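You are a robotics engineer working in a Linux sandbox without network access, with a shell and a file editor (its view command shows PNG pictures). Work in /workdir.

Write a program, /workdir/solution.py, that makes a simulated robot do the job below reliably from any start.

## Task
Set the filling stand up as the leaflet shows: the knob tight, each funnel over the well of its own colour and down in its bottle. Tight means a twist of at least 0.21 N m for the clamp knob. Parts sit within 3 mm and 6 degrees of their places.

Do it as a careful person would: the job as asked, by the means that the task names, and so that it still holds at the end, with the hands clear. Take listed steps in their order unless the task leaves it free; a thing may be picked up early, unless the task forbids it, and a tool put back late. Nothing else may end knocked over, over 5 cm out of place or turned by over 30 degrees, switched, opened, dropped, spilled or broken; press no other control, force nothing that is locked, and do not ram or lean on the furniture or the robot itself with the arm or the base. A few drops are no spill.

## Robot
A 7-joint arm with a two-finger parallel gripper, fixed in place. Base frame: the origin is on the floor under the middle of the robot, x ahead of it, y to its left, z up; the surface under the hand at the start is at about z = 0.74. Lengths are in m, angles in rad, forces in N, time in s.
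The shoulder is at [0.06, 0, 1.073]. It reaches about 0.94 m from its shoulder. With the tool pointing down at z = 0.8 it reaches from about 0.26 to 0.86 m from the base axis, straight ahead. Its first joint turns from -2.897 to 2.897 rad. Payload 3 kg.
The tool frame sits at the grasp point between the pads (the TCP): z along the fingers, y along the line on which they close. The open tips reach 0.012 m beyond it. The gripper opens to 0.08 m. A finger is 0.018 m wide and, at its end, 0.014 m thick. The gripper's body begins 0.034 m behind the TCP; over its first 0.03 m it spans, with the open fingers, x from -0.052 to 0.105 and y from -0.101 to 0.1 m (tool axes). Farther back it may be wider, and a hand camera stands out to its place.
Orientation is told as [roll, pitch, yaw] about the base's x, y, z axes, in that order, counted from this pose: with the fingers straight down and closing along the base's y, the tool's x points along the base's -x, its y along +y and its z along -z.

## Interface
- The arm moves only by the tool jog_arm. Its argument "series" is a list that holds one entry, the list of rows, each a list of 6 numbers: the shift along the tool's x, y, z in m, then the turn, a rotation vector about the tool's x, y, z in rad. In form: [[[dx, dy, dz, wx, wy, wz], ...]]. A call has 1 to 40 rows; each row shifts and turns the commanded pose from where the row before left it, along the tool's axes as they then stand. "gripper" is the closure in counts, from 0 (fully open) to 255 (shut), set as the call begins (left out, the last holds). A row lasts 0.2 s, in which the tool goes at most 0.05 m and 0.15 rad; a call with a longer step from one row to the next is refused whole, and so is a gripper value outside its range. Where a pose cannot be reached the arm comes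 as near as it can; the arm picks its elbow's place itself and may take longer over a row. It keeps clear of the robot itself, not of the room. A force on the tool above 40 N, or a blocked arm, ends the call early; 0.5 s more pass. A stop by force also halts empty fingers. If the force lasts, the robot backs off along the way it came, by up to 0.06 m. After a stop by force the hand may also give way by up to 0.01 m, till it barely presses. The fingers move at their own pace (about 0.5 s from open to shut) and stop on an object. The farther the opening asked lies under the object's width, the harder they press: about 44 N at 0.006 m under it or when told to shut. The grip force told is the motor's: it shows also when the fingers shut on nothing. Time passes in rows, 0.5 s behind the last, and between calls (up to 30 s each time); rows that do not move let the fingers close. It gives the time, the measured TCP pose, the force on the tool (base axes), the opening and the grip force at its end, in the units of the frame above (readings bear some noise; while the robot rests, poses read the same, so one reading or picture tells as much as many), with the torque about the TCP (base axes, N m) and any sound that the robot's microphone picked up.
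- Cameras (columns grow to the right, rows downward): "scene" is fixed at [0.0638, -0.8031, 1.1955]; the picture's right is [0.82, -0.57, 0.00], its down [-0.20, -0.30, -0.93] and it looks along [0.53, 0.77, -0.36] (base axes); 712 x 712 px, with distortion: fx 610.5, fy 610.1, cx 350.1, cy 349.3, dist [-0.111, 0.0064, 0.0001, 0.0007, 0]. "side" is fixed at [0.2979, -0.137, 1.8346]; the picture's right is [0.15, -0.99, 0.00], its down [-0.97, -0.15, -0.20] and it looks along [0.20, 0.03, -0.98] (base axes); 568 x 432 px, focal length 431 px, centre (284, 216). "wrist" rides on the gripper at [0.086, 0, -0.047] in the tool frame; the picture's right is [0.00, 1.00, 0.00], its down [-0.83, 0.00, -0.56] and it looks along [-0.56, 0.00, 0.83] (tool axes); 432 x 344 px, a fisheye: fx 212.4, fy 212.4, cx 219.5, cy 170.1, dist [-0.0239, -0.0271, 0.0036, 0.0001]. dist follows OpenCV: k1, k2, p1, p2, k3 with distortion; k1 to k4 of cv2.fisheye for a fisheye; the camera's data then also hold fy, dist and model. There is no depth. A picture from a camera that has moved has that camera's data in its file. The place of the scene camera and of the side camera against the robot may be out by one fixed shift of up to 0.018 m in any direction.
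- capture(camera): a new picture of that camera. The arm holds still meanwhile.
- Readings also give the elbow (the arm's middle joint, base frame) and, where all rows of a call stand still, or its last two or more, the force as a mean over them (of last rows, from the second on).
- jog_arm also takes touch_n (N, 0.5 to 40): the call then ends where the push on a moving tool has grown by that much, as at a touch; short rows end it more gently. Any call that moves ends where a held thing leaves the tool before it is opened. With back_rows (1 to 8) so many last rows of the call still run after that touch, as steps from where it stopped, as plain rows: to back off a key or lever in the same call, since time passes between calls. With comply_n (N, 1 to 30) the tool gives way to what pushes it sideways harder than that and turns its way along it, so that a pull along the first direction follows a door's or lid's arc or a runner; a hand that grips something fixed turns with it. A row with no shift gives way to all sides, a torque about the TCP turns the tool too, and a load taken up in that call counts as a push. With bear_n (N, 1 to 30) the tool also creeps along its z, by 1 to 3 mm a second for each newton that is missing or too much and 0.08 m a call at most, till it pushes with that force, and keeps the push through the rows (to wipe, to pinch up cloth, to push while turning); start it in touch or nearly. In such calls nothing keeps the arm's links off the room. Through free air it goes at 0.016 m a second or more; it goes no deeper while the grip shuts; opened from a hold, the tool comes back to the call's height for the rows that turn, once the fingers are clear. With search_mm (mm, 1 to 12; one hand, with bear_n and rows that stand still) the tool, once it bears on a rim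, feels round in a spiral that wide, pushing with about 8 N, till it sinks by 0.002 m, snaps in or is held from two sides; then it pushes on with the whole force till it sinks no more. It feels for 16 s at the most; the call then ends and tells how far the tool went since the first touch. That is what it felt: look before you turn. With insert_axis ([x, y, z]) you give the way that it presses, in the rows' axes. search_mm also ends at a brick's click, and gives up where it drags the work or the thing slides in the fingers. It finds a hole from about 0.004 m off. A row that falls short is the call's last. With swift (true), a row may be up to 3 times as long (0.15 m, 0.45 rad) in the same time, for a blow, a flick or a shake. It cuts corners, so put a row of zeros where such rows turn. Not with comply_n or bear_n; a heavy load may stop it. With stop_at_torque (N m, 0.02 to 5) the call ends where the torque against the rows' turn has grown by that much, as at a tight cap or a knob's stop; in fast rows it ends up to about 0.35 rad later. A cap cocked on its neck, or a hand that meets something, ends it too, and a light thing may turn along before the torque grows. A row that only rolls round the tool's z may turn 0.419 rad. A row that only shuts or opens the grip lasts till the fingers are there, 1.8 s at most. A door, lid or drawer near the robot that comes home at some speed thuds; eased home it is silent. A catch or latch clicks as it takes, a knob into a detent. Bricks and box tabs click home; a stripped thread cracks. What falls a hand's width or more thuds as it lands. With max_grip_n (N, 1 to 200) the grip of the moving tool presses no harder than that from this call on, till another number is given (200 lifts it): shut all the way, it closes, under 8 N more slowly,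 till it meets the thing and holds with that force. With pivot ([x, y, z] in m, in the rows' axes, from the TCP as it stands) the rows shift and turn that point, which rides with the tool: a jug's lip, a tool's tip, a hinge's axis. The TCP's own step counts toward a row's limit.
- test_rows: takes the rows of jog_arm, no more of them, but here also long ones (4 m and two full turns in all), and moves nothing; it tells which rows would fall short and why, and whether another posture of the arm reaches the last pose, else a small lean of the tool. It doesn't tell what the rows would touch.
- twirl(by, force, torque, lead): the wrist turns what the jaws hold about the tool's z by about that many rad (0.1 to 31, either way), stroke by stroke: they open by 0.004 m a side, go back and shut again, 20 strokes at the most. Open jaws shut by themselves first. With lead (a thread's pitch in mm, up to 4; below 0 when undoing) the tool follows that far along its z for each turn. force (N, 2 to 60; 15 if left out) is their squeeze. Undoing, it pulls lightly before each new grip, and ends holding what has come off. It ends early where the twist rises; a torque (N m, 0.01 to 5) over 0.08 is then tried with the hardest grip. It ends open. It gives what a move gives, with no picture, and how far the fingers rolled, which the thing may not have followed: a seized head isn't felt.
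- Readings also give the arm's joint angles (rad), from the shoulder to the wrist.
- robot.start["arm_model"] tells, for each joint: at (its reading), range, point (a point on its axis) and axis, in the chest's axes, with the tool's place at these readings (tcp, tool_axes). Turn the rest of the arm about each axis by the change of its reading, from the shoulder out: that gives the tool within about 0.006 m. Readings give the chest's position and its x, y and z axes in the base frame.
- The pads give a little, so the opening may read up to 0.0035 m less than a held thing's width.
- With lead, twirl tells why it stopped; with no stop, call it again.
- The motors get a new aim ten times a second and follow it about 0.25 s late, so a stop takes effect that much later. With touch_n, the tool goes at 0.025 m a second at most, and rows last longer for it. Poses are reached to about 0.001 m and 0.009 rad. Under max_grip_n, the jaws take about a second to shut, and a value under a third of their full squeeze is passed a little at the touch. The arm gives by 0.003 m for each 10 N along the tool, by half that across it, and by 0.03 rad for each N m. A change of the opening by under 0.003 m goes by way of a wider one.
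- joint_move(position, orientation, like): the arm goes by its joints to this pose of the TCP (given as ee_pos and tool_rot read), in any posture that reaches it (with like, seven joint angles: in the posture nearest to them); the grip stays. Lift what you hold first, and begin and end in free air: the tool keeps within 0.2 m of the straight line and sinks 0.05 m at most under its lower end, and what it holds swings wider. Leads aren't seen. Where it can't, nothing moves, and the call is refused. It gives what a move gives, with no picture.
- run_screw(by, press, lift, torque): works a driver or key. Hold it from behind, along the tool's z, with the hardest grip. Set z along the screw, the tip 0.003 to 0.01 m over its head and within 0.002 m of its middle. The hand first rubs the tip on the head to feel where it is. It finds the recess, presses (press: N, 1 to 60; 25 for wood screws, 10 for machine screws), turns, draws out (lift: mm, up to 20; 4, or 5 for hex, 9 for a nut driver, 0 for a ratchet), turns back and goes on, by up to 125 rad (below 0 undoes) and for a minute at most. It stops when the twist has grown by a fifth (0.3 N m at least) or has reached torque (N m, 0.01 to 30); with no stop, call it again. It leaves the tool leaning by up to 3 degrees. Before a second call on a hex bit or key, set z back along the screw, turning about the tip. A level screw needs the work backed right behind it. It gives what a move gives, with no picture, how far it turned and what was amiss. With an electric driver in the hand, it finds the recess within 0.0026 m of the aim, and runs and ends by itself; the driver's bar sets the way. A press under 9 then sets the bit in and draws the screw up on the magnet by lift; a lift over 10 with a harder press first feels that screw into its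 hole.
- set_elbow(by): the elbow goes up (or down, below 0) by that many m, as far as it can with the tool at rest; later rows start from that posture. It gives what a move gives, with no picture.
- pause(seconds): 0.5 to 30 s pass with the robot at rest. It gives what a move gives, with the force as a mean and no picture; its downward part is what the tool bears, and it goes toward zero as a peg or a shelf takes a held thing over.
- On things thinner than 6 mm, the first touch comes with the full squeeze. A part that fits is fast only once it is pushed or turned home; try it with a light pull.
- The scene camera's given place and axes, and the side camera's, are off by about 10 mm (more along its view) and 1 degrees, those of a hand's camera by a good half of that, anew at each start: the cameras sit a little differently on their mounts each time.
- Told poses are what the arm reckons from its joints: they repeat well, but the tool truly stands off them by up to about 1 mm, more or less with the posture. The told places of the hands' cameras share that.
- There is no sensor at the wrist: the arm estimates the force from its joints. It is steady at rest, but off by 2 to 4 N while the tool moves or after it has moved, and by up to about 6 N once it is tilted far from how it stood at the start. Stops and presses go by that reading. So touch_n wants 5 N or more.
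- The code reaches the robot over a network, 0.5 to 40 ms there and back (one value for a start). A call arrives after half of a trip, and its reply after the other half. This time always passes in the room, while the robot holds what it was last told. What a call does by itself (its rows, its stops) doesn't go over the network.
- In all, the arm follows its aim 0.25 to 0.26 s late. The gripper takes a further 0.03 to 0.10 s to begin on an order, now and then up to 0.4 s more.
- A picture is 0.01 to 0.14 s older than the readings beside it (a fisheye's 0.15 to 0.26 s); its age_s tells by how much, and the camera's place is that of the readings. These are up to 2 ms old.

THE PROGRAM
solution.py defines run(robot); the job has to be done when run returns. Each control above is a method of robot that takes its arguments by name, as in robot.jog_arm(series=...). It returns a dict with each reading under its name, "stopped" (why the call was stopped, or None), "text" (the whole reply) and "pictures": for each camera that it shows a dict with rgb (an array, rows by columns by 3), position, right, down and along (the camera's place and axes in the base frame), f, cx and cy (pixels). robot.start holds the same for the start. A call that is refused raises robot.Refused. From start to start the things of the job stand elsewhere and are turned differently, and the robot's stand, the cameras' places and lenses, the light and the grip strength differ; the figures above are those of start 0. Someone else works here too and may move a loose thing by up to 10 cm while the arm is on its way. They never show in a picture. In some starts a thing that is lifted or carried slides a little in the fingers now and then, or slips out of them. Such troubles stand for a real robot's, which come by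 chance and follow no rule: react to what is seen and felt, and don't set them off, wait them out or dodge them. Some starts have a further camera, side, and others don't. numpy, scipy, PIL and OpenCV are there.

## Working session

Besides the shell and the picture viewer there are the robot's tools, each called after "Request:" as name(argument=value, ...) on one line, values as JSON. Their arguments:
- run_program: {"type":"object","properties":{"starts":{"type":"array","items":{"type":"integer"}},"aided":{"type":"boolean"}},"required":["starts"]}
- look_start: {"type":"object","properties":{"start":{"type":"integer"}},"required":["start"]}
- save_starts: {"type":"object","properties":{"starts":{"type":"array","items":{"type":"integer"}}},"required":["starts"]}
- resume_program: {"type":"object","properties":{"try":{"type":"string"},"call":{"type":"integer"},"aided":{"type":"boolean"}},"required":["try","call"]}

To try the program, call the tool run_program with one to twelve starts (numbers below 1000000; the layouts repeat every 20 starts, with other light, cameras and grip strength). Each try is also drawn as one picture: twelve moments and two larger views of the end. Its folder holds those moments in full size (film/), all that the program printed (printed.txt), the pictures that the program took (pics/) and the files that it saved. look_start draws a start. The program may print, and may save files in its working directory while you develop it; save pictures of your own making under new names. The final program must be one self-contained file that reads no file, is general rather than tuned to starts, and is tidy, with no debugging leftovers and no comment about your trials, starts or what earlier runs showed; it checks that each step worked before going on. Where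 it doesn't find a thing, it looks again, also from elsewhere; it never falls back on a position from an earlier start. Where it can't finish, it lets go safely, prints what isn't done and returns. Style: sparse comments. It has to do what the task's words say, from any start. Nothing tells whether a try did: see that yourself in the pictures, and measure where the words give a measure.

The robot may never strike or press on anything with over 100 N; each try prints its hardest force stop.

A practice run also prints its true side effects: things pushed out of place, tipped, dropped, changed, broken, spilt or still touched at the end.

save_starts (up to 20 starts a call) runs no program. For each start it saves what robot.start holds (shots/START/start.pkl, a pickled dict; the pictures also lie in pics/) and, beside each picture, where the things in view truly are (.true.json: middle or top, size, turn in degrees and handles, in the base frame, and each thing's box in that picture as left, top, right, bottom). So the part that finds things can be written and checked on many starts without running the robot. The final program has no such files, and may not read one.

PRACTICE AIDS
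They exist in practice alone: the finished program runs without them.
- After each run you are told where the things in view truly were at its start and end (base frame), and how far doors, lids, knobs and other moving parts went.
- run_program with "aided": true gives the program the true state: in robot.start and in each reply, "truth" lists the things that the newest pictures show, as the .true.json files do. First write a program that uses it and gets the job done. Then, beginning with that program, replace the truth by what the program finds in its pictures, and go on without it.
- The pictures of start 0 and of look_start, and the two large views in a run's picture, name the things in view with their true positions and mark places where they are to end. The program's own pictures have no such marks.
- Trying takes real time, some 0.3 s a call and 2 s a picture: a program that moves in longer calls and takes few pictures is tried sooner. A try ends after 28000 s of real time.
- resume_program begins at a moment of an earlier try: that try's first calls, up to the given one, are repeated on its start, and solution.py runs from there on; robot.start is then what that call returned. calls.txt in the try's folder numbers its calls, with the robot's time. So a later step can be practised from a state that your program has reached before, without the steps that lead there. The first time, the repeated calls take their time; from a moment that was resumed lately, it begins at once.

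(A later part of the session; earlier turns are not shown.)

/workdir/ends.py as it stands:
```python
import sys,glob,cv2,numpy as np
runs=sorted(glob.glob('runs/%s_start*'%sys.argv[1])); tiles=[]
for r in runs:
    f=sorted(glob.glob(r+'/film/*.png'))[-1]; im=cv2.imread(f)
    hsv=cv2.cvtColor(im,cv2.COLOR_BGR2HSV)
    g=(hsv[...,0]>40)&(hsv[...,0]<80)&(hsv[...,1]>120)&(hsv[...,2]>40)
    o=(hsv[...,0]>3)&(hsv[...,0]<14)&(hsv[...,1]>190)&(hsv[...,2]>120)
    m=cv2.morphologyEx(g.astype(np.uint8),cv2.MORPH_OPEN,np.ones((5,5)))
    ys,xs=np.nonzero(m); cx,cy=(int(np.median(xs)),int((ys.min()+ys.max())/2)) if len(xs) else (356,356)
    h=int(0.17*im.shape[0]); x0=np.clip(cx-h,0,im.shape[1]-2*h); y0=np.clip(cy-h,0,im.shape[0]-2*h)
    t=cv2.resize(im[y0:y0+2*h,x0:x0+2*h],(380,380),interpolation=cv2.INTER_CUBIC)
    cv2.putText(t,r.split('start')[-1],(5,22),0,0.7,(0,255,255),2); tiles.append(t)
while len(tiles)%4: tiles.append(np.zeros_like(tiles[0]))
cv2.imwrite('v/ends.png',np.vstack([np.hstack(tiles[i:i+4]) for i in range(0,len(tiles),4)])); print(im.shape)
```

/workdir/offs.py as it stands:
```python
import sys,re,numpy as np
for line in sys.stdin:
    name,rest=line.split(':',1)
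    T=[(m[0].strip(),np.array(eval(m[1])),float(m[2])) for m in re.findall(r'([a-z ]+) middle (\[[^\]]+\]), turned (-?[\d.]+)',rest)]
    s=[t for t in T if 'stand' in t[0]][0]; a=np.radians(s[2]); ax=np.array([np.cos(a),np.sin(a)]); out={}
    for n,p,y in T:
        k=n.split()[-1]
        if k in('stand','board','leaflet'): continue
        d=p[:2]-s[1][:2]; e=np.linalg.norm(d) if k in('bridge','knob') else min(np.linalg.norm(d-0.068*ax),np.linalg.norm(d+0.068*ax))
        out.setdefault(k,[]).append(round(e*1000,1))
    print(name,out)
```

View /workdir/runs/041_start191/film.png

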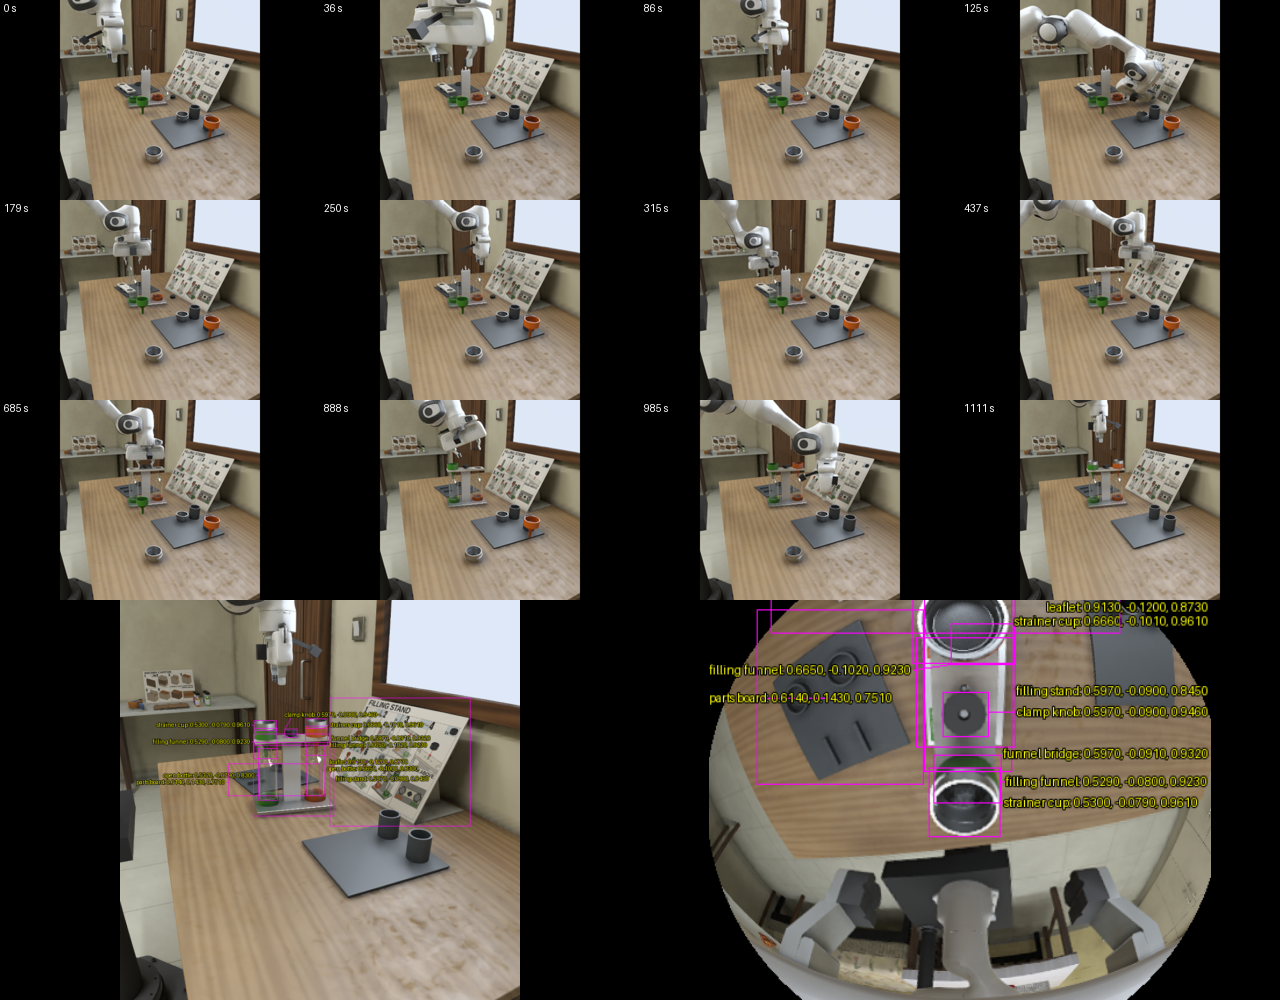

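Request:
run_program(starts=[194,195,196,197,198,239,200,201])

```text
start 194: the program ran to its end; ended at 941 s after 527 calls; force stops 0; side effects: none; picture: runs/042_start194/film.png
truly, at the start (base frame, m): filling stand middle [0.618, 0.269, 0.845], turned -36.0 degrees; funnel bridge middle [0.683, 0.52, 0.765], turned -90.0 degrees; open bottle middle [0.571, 0.549, 0.817], turned 156.0 degrees; filling funnel middle [0.906, -0.008, 0.78], turned -55.0 degrees; strainer cup middle [0.85, -0.115, 0.763], turned -28.0 degrees; open bottle middle [0.812, 0.358, 0.817], turned 30.0 degrees; filling funnel middle [0.818, 0.133, 0.763], turned -160.0 degrees; strainer cup middle [0.697, -0.028, 0.764], turned 149.0 degrees; clamp knob middle [0.732, -0.148, 0.749], turned -23.0 degrees
truly, at the end (base frame, m): filling stand middle [0.618, 0.269, 0.845], turned -36.0 degrees; funnel bridge middle [0.619, 0.269, 0.932], turned -36.0 degrees; open bottle middle [0.563, 0.308, 0.83], turned 127.0 degrees; filling funnel middle [0.563, 0.309, 0.923], turned -64.0 degrees; strainer cup middle [0.563, 0.309, 0.961], turned 32.0 degrees; open bottle middle [0.675, 0.229, 0.83], turned -9.0 degrees; filling funnel middle [0.673, 0.23, 0.923], turned -112.0 degrees; strainer cup middle [0.673, 0.23, 0.961], turned 162.0 degrees; clamp knob middle [0.618, 0.269, 0.946], turned -20.0 degrees; leaflet middle [1.011, 0.265, 0.873], turned -85.0 degrees; parts board middle [0.75, -0.005, 0.772], turned -86.0 degrees
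The knob is down and bears a twist of 0.41 N m.
Trying again: the part has slipped
The stand is set up.

start 195: the program ran to its end; ended at 896 s after 496 calls; force stops 0; side effects: none; picture: runs/042_start195/film.png
truly, at the start (base frame, m): filling stand middle [0.658, -0.099, 0.845], turned -95.0 degrees; funnel bridge middle [0.564, 0.171, 0.765], turned -96.0 degrees; open bottle middle [0.833, 0.182, 0.817], turned -94.0 degrees; filling funnel middle [0.776, -0.523, 0.78], turned -38.0 degrees; strainer cup middle [0.485, -0.218, 0.756], turned 87.0 degrees; open bottle middle [0.694, 0.355, 0.764], turned -179.0 degrees; filling funnel middle [0.56, -0.533, 0.78], turned -133.0 degrees; strainer cup middle [0.616, -0.34, 0.764], turned -173.0 degrees; clamp knob middle [0.642, -0.248, 0.75], turned 132.0 degrees; parts board middle [0.658, -0.37, 0.772], turned -90.0 degrees; parts board middle [0.639, 0.163, 0.751], turned -96.0 degrees; leaflet middle [0.899, -0.109, 0.873], turned -90.0 degrees
truly, at the end (base frame, m): filling stand middle [0.658, -0.099, 0.845], turned -95.0 degrees; funnel bridge middle [0.658, -0.1, 0.932], turned -95.0 degrees; open bottle middle [0.664, -0.032, 0.83], turned -68.0 degrees; filling funnel middle [0.664, -0.032, 0.923], turned -41.0 degrees; strainer cup middle [0.664, -0.031, 0.961], turned 114.0 degrees; open bottle middle [0.652, -0.167, 0.83], turned 165.0 degrees; filling funnel middle [0.651, -0.167, 0.923], turned -99.0 degrees; strainer cup middle [0.651, -0.166, 0.961], turned -159.0 degrees; clamp knob middle [0.658, -0.099, 0.946], turned 85.0 degrees; leaflet middle [0.899, -0.109, 0.873], turned -90.0 degrees; parts board middle [0.658, -0.37, 0.772], turned -90.0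 degrees
The knob is down and bears a twist of 0.52 N m.
The stand is set up.

start 196: the program ran to its end; ended at 1229 s after 675 calls; force stops 0; side effects: none; picture: runs/042_start196/film.png
truly, at the start (base frame, m): filling stand middle [0.417, 0.296, 0.845], turned 41.0 degrees; funnel bridge middle [0.279, 0.571, 0.765], turned -55.0 degrees; open bottle middle [0.48, 0.776, 0.764], turned -58.0 degrees; filling funnel middle [0.85, 0.142, 0.788], turned 157.0 degrees; strainer cup middle [0.587, 0.391, 0.756], turned -144.0 degrees; open bottle middle [0.51, 0.485, 0.817], turned -146.0 degrees; filling funnel middle [0.568, 0.575, 0.78], turned 67.0 degrees; strainer cup middle [0.775, 0.071, 0.764], turned -91.0 degrees; clamp knob middle [0.685, 0.445, 0.749], turned -129.0 degrees
truly, at the end (base frame, m): filling stand middle [0.417, 0.294, 0.845], turned 38.0 degrees; funnel bridge middle [0.417, 0.294, 0.932], turned -140.0 degrees; open bottle middle [0.469, 0.336, 0.83], turned 169.0 degrees; filling funnel middle [0.365, 0.251, 0.923], turned 26.0 degrees; strainer cup middle [0.47, 0.336, 0.961], turned -125.0 degrees; open bottle middle [0.365, 0.253, 0.83], turned -119.0 degrees; filling funnel middle [0.47, 0.338, 0.923], turned 117.0 degrees; strainer cup middle [0.365, 0.252, 0.961], turned -52.0 degrees; clamp knob middle [0.417, 0.294, 0.946], turned 172.0 degrees
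Trying again: the knob isn't tight yet
Trying again: the knob isn't tight yet
The knob is down and bears a twist of 0.42 N m.
The stand is set up.

start 197: the program ran to its end; ended at 1097 s after 600 calls; force stops 0; side effects: none; picture: runs/042_start197/film.png
truly, at the start (base frame, m): filling stand middle [0.5, -0.015, 0.845], turned -5.0 degrees; funnel bridge middle [0.539, 0.227, 0.765], turned -76.0 degrees; open bottle middle [0.802, 0.3, 0.764], turned -82.0 degrees; filling funnel middle [0.49, -0.403, 0.78], turned -73.0 degrees; strainer cup middle [0.551, -0.232, 0.764], turned -80.0 degrees; open bottle middle [0.779, 0.082, 0.764], turned -167.0 degrees; filling funnel middle [0.674, -0.413, 0.788], turned -86.0 degrees; strainer cup middle [0.582, -0.446, 0.761], turned -108.0 degrees; clamp knob middle [0.602, -0.151, 0.749], turned -8.0 degrees; parts board middle [0.658, -0.32, 0.772], turned -90.0 degrees; leaflet middle [0.915, -0.056, 0.873], turned -85.0 degrees
truly, at the end (base frame, m): filling stand middle [0.5, -0.015, 0.845], turned -5.0 degrees; funnel bridge middle [0.499, -0.015, 0.932], turned 175.0 degrees; open bottle middle [0.566, -0.021, 0.83], turned 48.0 degrees; filling funnel middle [0.433, -0.009, 0.923], turned 147.0 degrees; strainer cup middle [0.433, -0.008, 0.961], turned -52.0 degrees; open bottle middle [0.433, -0.009, 0.83], turned -132.0 degrees; filling funnel middle [0.568, -0.021, 0.923], turned 1.0 degrees; strainer cup middle [0.568, -0.021, 0.961], turned -61.0 degrees; clamp knob middle [0.5, -0.015, 0.946], turned -15.0 degrees
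The knob is down and bears a twist of 0.40 N m.
Trying again: the funnel seems to have moved
The stand is set up.

start 198: the program ran to its end; ended at 880 s after 497 calls; force stops 0; side effects: none; picture: runs/042_start198/film.png
truly, at the start (base frame, m): filling stand middle [0.588, 0.018, 0.845], turned 106.0 degrees; funnel bridge middle [0.583, 0.27, 0.765], turned -90.0 degrees; open bottle middle [0.494, 0.28, 0.817], turned 172.0 degrees; filling funnel middle [0.654, -0.175, 0.788], turned -95.0 degrees; strainer cup middle [0.558, -0.152, 0.763], turned 32.0 degrees; open bottle middle [0.723, -0.073, 0.817], turned -101.0 degrees; filling funnel middle [0.86, -0.322, 0.78], turned -123.0 degrees; strainer cup middle [0.426, -0.173, 0.756], turned 70.0 degrees; clamp knob middle [0.611, -0.237, 0.757], turned -6.0 degrees; leaflet middle [0.9, -0.016, 0.873], turned -92.0 degrees; parts board middle [0.658, -0.27, 0.772], turned -90.0 degrees
truly, at the end (base frame, m): filling stand middle [0.588, 0.018, 0.845], turned 106.0 degrees; funnel bridge middle [0.588, 0.017, 0.932], turned -74.0 degrees; open bottle middle [0.57, 0.082, 0.83], turned 112.0 degrees; filling funnel middle [0.607, -0.048, 0.923], turned -81.0 degrees; strainer cup middle [0.608, -0.048, 0.961], turned 19.0 degrees; open bottle middle [0.607, -0.049, 0.83], turned -145.0 degrees; filling funnel middle [0.57, 0.082, 0.923], turned -54.0 degrees; strainer cup middle [0.57, 0.082, 0.961], turned 108.0 degrees; clamp knob middle [0.588, 0.018, 0.946], turned -15.0 degrees; parts board middle [0.658, 0.27, 0.751], turned -90.0 degrees
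The knob is down and bears a twist of 0.48 N m.
The stand is set up.

start 239: the program ran to its end; ended at 1074 s after 600 calls; force stops 0; side effects: none; picture: runs/042_start239/film.png
truly, at the start (base frame, m): filling stand middle [0.54, 0.452, 0.845], turned 50.0 degrees; funnel bridge middle [0.309, 0.548, 0.765], turned -33.0 degrees; open bottle middle [0.314, 0.738, 0.825], turned -155.0 degrees; filling funnel middle [0.888, 0.335, 0.762], turned -49.0 degrees; strainer cup middle [0.796, 0.106, 0.763], turned -29.0 degrees; open bottle middle [0.697, 0.421, 0.817], turned 173.0 degrees; filling funnel middle [0.694, 0.141, 0.788], turned -135.0 degrees; strainer cup middle [0.573, 0.178, 0.756], turned -180.0 degrees; clamp knob middle [0.405, 0.343, 0.749], turned 162.0 degrees
truly, at the end (base frame, m): filling stand middle [0.54, 0.452, 0.845], turned 50.0 degrees; funnel bridge middle [0.54, 0.452, 0.932], turned -130.0 degrees; open bottle middle [0.497, 0.401, 0.83], turned 147.0 degrees; filling funnel middle [0.497, 0.4, 0.923], turned -55.0 degrees; strainer cup middle [0.585, 0.504, 0.961], turned 19.0 degrees; open bottle middle [0.584, 0.505, 0.83], turned 158.0 degrees; filling funnel middle [0.584, 0.504, 0.923], turned 131.0 degrees; strainer cup middle [0.496, 0.4, 0.961], turned -162.0 degrees; clamp knob middle [0.54, 0.452, 0.946], turned 122.0 degrees; leaflet middle [0.783, 0.576, 0.873], turned -46.0 degrees; parts board middle [0.35, 0.612, 0.751], turned -33.0 degrees
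The knob is down and bears a twist of 0.71 N m.
Trying again: the part has slipped
The stand is set up.

start 200: the program ran to its end; ended at 933 s after 521 calls; force stops 0; side effects: none; picture: runs/042_start200/film.png
truly, at the start (base frame, m): filling stand middle [0.453, -0.059, 0.845], turned -82.0 degrees; funnel bridge middle [0.56, 0.225, 0.765], turned -58.0 degrees; open bottle middle [0.691, 0.324, 0.825], turned 180.0 degrees; filling funnel middle [0.487, -0.265, 0.78], turned -7.0 degrees; strainer cup middle [0.686, -0.211, 0.764], turned -169.0 degrees; open bottle middle [0.599, -0.011, 0.817], turned -26.0 degrees; filling funnel middle [0.425, -0.385, 0.78], turned -104.0 degrees; strainer cup middle [0.675, -0.351, 0.764], turned 74.0 degrees; clamp knob middle [0.833, -0.348, 0.749], turned 130.0 degrees; parts board middle [0.624, 0.264, 0.751], turned -58.0 degrees
truly, at the end (base frame, m): filling stand middle [0.453, -0.059, 0.845], turned -82.0 degrees; funnel bridge middle [0.454, -0.059, 0.932], turned -82.0 degrees; open bottle middle [0.463, -0.125, 0.83], turned 121.0 degrees; filling funnel middle [0.444, 0.009, 0.923], turned 27.0 degrees; strainer cup middle [0.462, -0.126, 0.961], turned -176.0 degrees; open bottle middle [0.445, 0.008, 0.83], turned -65.0 degrees; filling funnel middle [0.463, -0.125, 0.923], turned -72.0 degrees; strainer cup middle [0.444, 0.008, 0.961], turned 106.0 degrees; clamp knob middle [0.453, -0.059, 0.946], turned -7.0 degrees; parts board middle [0.624, 0.264, 0.751], turned -58.0 degrees
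The knob is down and bears a twist of 0.81 N m.
The stand is set up.

start 201: the program ran to its end; ended at 1043 s after 576 calls; force stops 0; side effects: none; picture: runs/042_start201/film.png
truly, at the start (base frame, m): filling stand middle [0.705, -0.074, 0.845], turned -98.0 degrees; funnel bridge middle [0.566, 0.21, 0.765], turned -98.0 degrees; open bottle middle [0.854, 0.289, 0.764], turned 84.0 degrees; filling funnel middle [0.82, -0.391, 0.762], turned 71.0 degrees; strainer cup middle [0.488, -0.15, 0.756], turned 66.0 degrees; open bottle middle [0.57, -0.001, 0.817], turned 150.0 degrees; filling funnel middle [0.466, -0.313, 0.78], turned 58.0 degrees; strainer cup middle [0.562, -0.384, 0.764], turned 83.0 degrees; clamp knob middle [0.614, -0.504, 0.749], turned 83.0 degrees; parts board middle [0.64, 0.199, 0.751], turned -98.0 degrees
truly, at the end (base frame, m): filling stand middle [0.705, -0.074, 0.845], turned -98.0 degrees; funnel bridge middle [0.705, -0.074, 0.932], turned -98.0 degrees; open bottle middle [0.695, -0.142, 0.83], turned -157.0 degrees; filling funnel middle [0.715, -0.006, 0.923], turned -42.0 degrees; strainer cup middle [0.715, -0.007, 0.961], turned 75.0 degrees; open bottle middle [0.715, -0.006, 0.83], turned 150.0 degrees; filling funnel middle [0.696, -0.142, 0.923], turned 85.0 degrees; strainer cup middle [0.697, -0.141, 0.961], turned 111.0 degrees; clamp knob middle [0.705, -0.074, 0.946], turned 73.0 degrees; leaflet middle [0.917, -0.057, 0.873], turned -92.0 degrees; parts board middle [0.659, -0.354, 0.772], turned -86.0 degrees
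The knob is down and bears a twist of 0.65 N m.
The stand is set up.
```

```bash
cd /workdir && export OMP_NUM_THREADS=1 OPENBLAS_NUM_THREADS=1 && python3 ends.py 042 && python3 offs.py <<'E' | sed 's/np.float64//g'
194: filling stand middle [0.618, 0.269, 0.845], turned -36.0 degrees; funnel bridge middle [0.619, 0.269, 0.932], turned -36.0 degrees; open bottle middle [0.563, 0.308, 0.83], turned 127.0 degrees; filling funnel middle [0.563, 0.309, 0.923], turned -64.0 degrees; strainer cup middle [0.563, 0.309, 0.961], turned 32.0 degrees; open bottle middle [0.675, 0.229, 0.83], turned -9.0 degrees; filling funnel middle [0.673, 0.23, 0.923], turned -112.0 degrees; strainer cup middle [0.673, 0.23, 0.961], turned 162.0 degrees; clamp knob middle [0.618, 0.269, 0.946], turned -20.0 degrees
195: filling stand middle [0.658, -0.099, 0.845], turned -95.0 degrees; funnel bridge middle [0.658, -0.1, 0.932], turned -95.0 degrees; open bottle middle [0.664, -0.032, 0.83], turned -68.0 degrees; filling funnel middle [0.664, -0.032, 0.923], turned -41.0 degrees; strainer cup middle [0.664, -0.031, 0.961], turned 114.0 degrees; open bottle middle [0.652, -0.167, 0.83], turned 165.0 degrees; filling funnel middle [0.651, -0.167, 0.923], turned -99.0 degrees; strainer cup middle [0.651, -0.166, 0.961], turned -159.0 degrees; clamp knob middle [0.658, -0.099, 0.946], turned 85.0 degrees
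196: filling stand middle [0.417, 0.294, 0.845], turned 38.0 degrees; funnel bridge middle [0.417, 0.294, 0.932], turned -140.0 degrees; open bottle middle [0.469, 0.336, 0.83], turned 169.0 degrees; filling funnel middle [0.365, 0.251, 0.923], turned 26.0 degrees; strainer cup middle [0.47, 0.336, 0.961], turned -125.0 degrees; open bottle middle [0.365, 0.253, 0.83], turned -119.0 degrees; filling funnel middle [0.47, 0.338, 0.923], turned 117.0 degrees; strainer cup middle [0.365, 0.252, 0.961], turned -52.0 degrees; clamp knob middle [0.417, 0.294, 0.946], turned 172.0 degrees
197: filling stand middle [0.5, -0.015, 0.845], turned -5.0 degrees; funnel bridge middle [0.499, -0.015, 0.932], turned 175.0 degrees; open bottle middle [0.566, -0.021, 0.83], turned 48.0 degrees; filling funnel middle [0.433, -0.009, 0.923], turned 147.0 degrees; strainer cup middle [0.433, -0.008, 0.961], turned -52.0 degrees; open bottle middle [0.433, -0.009, 0.83], turned -132.0 degrees; filling funnel middle [0.568, -0.021, 0.923], turned 1.0 degrees; strainer cup middle [0.568, -0.021, 0.961], turned -61.0 degrees; clamp knob middle [0.5, -0.015, 0.946], turned -15.0 degrees
198: filling stand middle [0.588, 0.018, 0.845], turned 106.0 degrees; funnel bridge middle [0.588, 0.017, 0.932], turned -74.0 degrees; open bottle middle [0.57, 0.082, 0.83], turned 112.0 degrees; filling funnel middle [0.607, -0.048, 0.923], turned -81.0 degrees; strainer cup middle [0.608, -0.048, 0.961], turned 19.0 degrees; open bottle middle [0.607, -0.049, 0.83], turned -145.0 degrees; filling funnel middle [0.57, 0.082, 0.923], turned -54.0 degrees; strainer cup middle [0.57, 0.082, 0.961], turned 108.0 degrees; clamp knob middle [0.588, 0.018, 0.946], turned -15.0 degrees
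239: filling stand middle [0.54, 0.452, 0.845], turned 50.0 degrees; funnel bridge middle [0.54, 0.452, 0.932], turned -130.0 degrees; open bottle middle [0.497, 0.401, 0.83], turned 147.0 degrees; filling funnel middle [0.497, 0.4, 0.923], turned -55.0 degrees; strainer cup middle [0.585, 0.504, 0.961], turned 19.0 degrees; open bottle middle [0.584, 0.505, 0.83], turned 158.0 degrees; filling funnel middle [0.584, 0.504, 0.923], turned 131.0 degrees; strainer cup middle [0.496, 0.4, 0.961], turned -162.0 degrees; clamp knob middle [0.54, 0.452, 0.946], turned 122.0 degrees
200: filling stand middle [0.453, -0.059, 0.845], turned -82.0 degrees; funnel bridge middle [0.454, -0.059, 0.932], turned -82.0 degrees; open bottle middle [0.463, -0.125, 0.83], turned 121.0 degrees; filling funnel middle [0.444, 0.009, 0.923], turned 27.0 degrees; strainer cup middle [0.462, -0.126, 0.961], turned -176.0 degrees; open bottle middle [0.445, 0.008, 0.83], turned -65.0 degrees; filling funnel middle [0.463, -0.125, 0.923], turned -72.0 degrees; strainer cup middle [0.444, 0.008, 0.961], turned 106.0 degrees; clamp knob middle [0.453, -0.059, 0.946], turned -7.0 degrees
201: filling stand middle [0.705, -0.074, 0.845], turned -98.0 degrees; funnel bridge middle [0.705, -0.074, 0.932], turned -98.0 degrees; open bottle middle [0.695, -0.142, 0.83], turned -157.0 degrees; filling funnel middle [0.715, -0.006, 0.923], turned -42.0 degrees; strainer cup middle [0.715, -0.007, 0.961], turned 75.0 degrees; open bottle middle [0.715, -0.006, 0.83], turned 150.0 degrees; filling funnel middle [0.696, -0.142, 0.923], turned 85.0 degrees; strainer cup middle [0.697, -0.141, 0.961], turned 111.0 degrees; clamp knob middle [0.705, -0.074, 0.946], turned 73.0 degrees
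E
grep -n twirl runs/042_start196/calls.txt; for s in runs/041_* runs/042_*; do echo $s $(grep twirl $s/calls.txt | awk '{print $1":"$2}'); done
```

```text
(400, 640, 3)
194 {'bridge': [(1.0)], 'bottle': [(1.0), (2.0)], 'funnel': [(0.0), (1.0)], 'cup': [(0.0), (1.0)], 'knob': [(0.0)]}
195 {'bridge': [(1.0)], 'bottle': [(0.7), (0.3)], 'funnel': [(0.7), (1.1)], 'cup': [(0.3), (1.3)], 'knob': [(0.0)]}
196 {'bridge': [(0.0)], 'bottle': [(1.6), (1.8)], 'funnel': [(1.9), (2.2)], 'cup': [(0.6), (1.6)], 'knob': [(0.0)]}
197 {'bridge': [(1.0)], 'bottle': [(1.7), (0.7)], 'funnel': [(0.7), (0.3)], 'cup': [(1.3), (0.3)], 'knob': [(0.0)]}
198 {'bridge': [(1.0)], 'bottle': [(1.6), (1.7)], 'funnel': [(0.7), (1.6)], 'cup': [(1.4), (1.6)], 'knob': [(0.0)]}
239 {'bridge': [(0.0)], 'bottle': [(1.3), (1.0)], 'funnel': [(0.7), (0.3)], 'cup': [(1.3), (0.3)], 'knob': [(0.0)]}
200 {'bridge': [(1.0)], 'bottle': [(1.4), (1.5)], 'funnel': [(0.8), (1.4)], 'cup': [(0.6), (0.6)], 'knob': [(0.0)]}
201 {'bridge': [(0.0)], 'bottle': [(0.9), (0.9)], 'funnel': [(0.9), (0.8)], 'cup': [(0.6), (1.5)], 'knob': [(0.0)]}
314:314 561.8 s twirl
315:315 623.5 s twirl
316:316 659.7 s twirl
366:366 736.8 s twirl
418:418 831.0 s twirl
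runs/041_start182 258:447.1 259:509.7 260:536.8
runs/041_start183 252:429.0 253:491.8 254:527.6
runs/041_start184 278:507.1 279:570.8 280:606.7
runs/041_start185 262:449.2 263:511.3 264:546.0
runs/041_start186 262:451.5 263:514.5 264:550.3
runs/041_start187 312:546.6 313:611.5 314:646.9
runs/041_start188 319:575.1 320:639.3 321:673.4
runs/041_start189 486:795.7 487:861.2 488:899.9
runs/041_start190 284:478.6 285:539.9 286:574.1
runs/041_start191 328:579.8 329:642.1 330:685.1
runs/041_start192 296:536.6 297:603.2 298:641.1
runs/041_start193 344:602.6 345:666.0 346:700.7
runs/042_start194 256:445.8 257:508.0 258:541.9
runs/042_start195 270:472.6 271:534.4 272:560.6
runs/042_start196 314:561.8 315:623.5 316:659.7 366:736.8 418:831.0
runs/042_start197 313:576.0 314:637.7 315:672.8
runs/042_start198 262:441.8 263:505.3 264:542.1
runs/042_start200 287:483.9 288:547.1 289:572.5
runs/042_start201 328:576.0 329:639.9 330:666.6
runs/042_start239 271:469.1 272:530.8 273:564.0
```

View /workdir/v/ends.png

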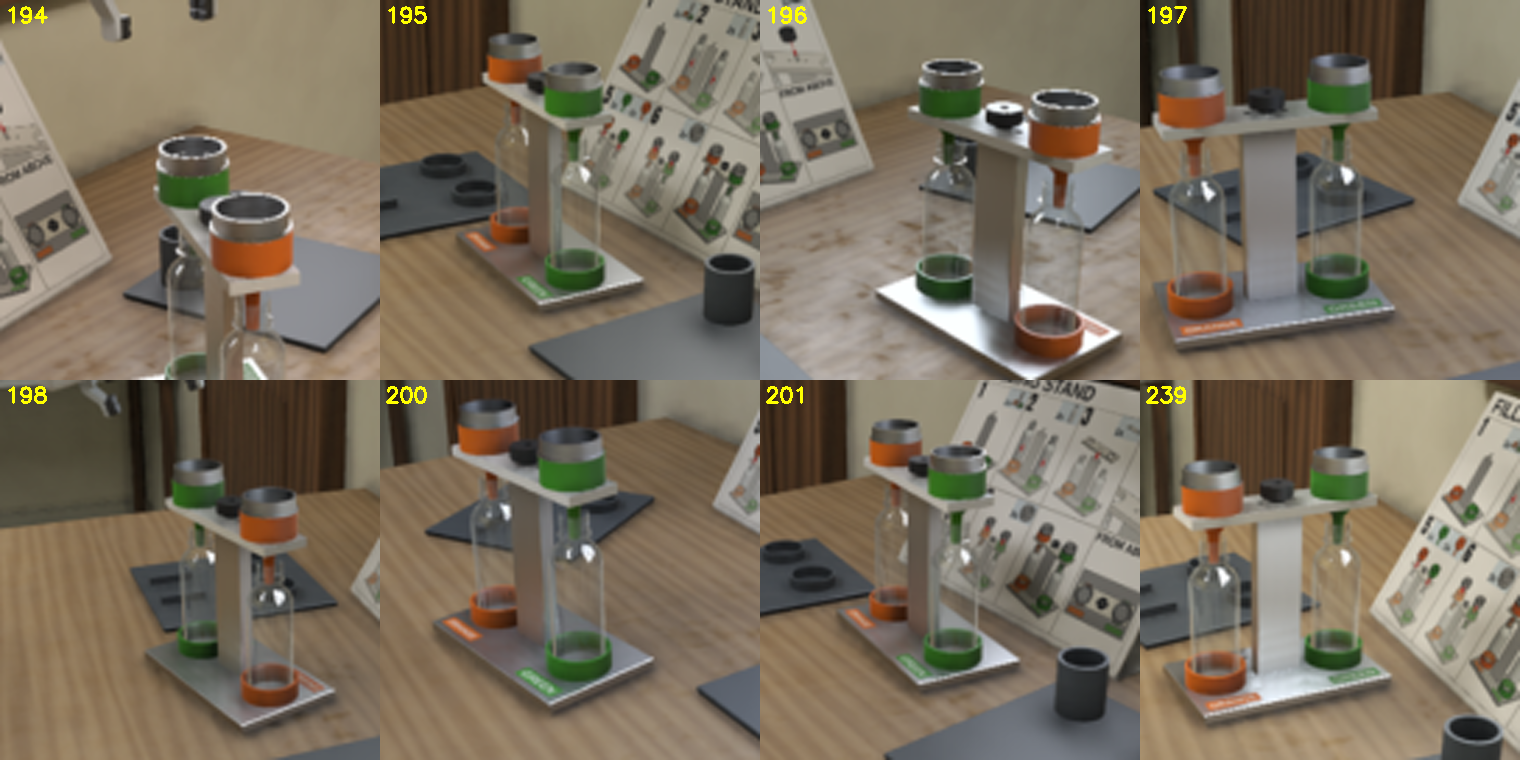

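View /workdir/runs/042_start196/film.png

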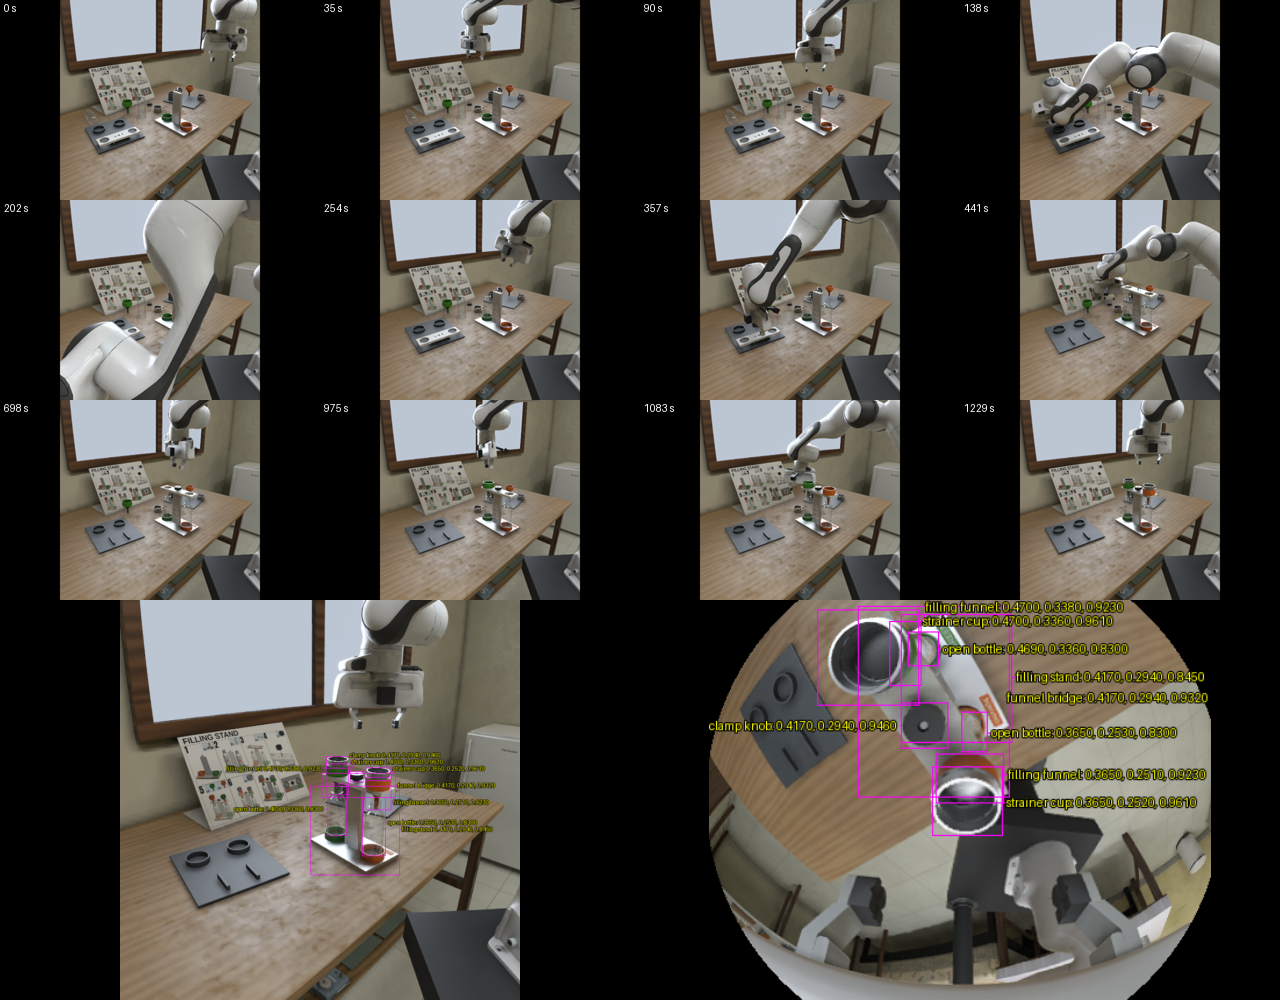

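```bash
cd /workdir && cmp solution.py runs/042_start201/solution.py && cmp solution.py bak/final_v16.py && echo unchanged; python3 lint.py; head -20 solution.py; grep -n "^ *#" solution.py; grep -n "truth\|pickle\|np.load\|imread\|imwrite\|[^.a-z_]open(" solution.py; grep -h "twist of" runs/04[12]_*/printed.txt | grep -o "0\.[0-9]*" | sort | sed -n '1p;$p'; grep -H "Trying\|Taking\|Going" runs/04[12]_*/printed.txt
```

```text
unchanged
unused top run
unused arg edges eye
undefined []
blank runs 0 comments 8
"""Sets the filling stand up: bottles, bridge, knob, funnels and strainer cups, in the leaflet's order.

Things are found by fitting the outlines of their models to the wrist camera's pictures. Each part is
set in by touch and then looked at again before the next one is fetched.
"""
import contextlib
import copy

import cv2
import numpy as np
from scipy import ndimage
from scipy.spatial.transform import Rotation

UP = np.array([0.0, 0.0, 1.0])
TOOL_DOWN = np.diag([-1.0, 1.0, -1.0])
TABLE_LEVEL = 0.74


def norm(v):
    return np.linalg.norm(v, axis=-1)
413:# Between the fingers, the glass shows a slimmer contour.
801:# Parts that look much the same upside down, and the height at which their foot then is.
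913:        # A funnel's rim can pass for a cup, but for one that sits deeper in it than a cup goes.
1503:            # Which side a lying knob's hub is on shows only in profile.
1619:# Survey views: bearing from the workplace, reach, height, pitch and yaw of the hand.
1872:            # Glass doesn't show how far it has slid along its axis; that is left to touch.
1878:# For each part: its foot's height over the stand's once it is set in, and how far above that it can first catch.
2140:            # A part that hasn't been seen yet has no score and no place, and is searched for in its turn.
1597:    def open(self, opening=0.08):
0.40
0.81
runs/041_start191/printed.txt:Trying again: the part has slipped
runs/041_start191/printed.txt:Trying again: the hand met something on its way to the knob
runs/041_start191/printed.txt:Trying again: the funnel seems to have moved
runs/042_start194/printed.txt:Trying again: the part has slipped
runs/042_start196/printed.txt:Trying again: the knob isn't tight yet
runs/042_start196/printed.txt:Trying again: the knob isn't tight yet
runs/042_start197/printed.txt:Trying again: the funnel seems to have moved
runs/042_start239/printed.txt:Trying again: the part has slipped
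```

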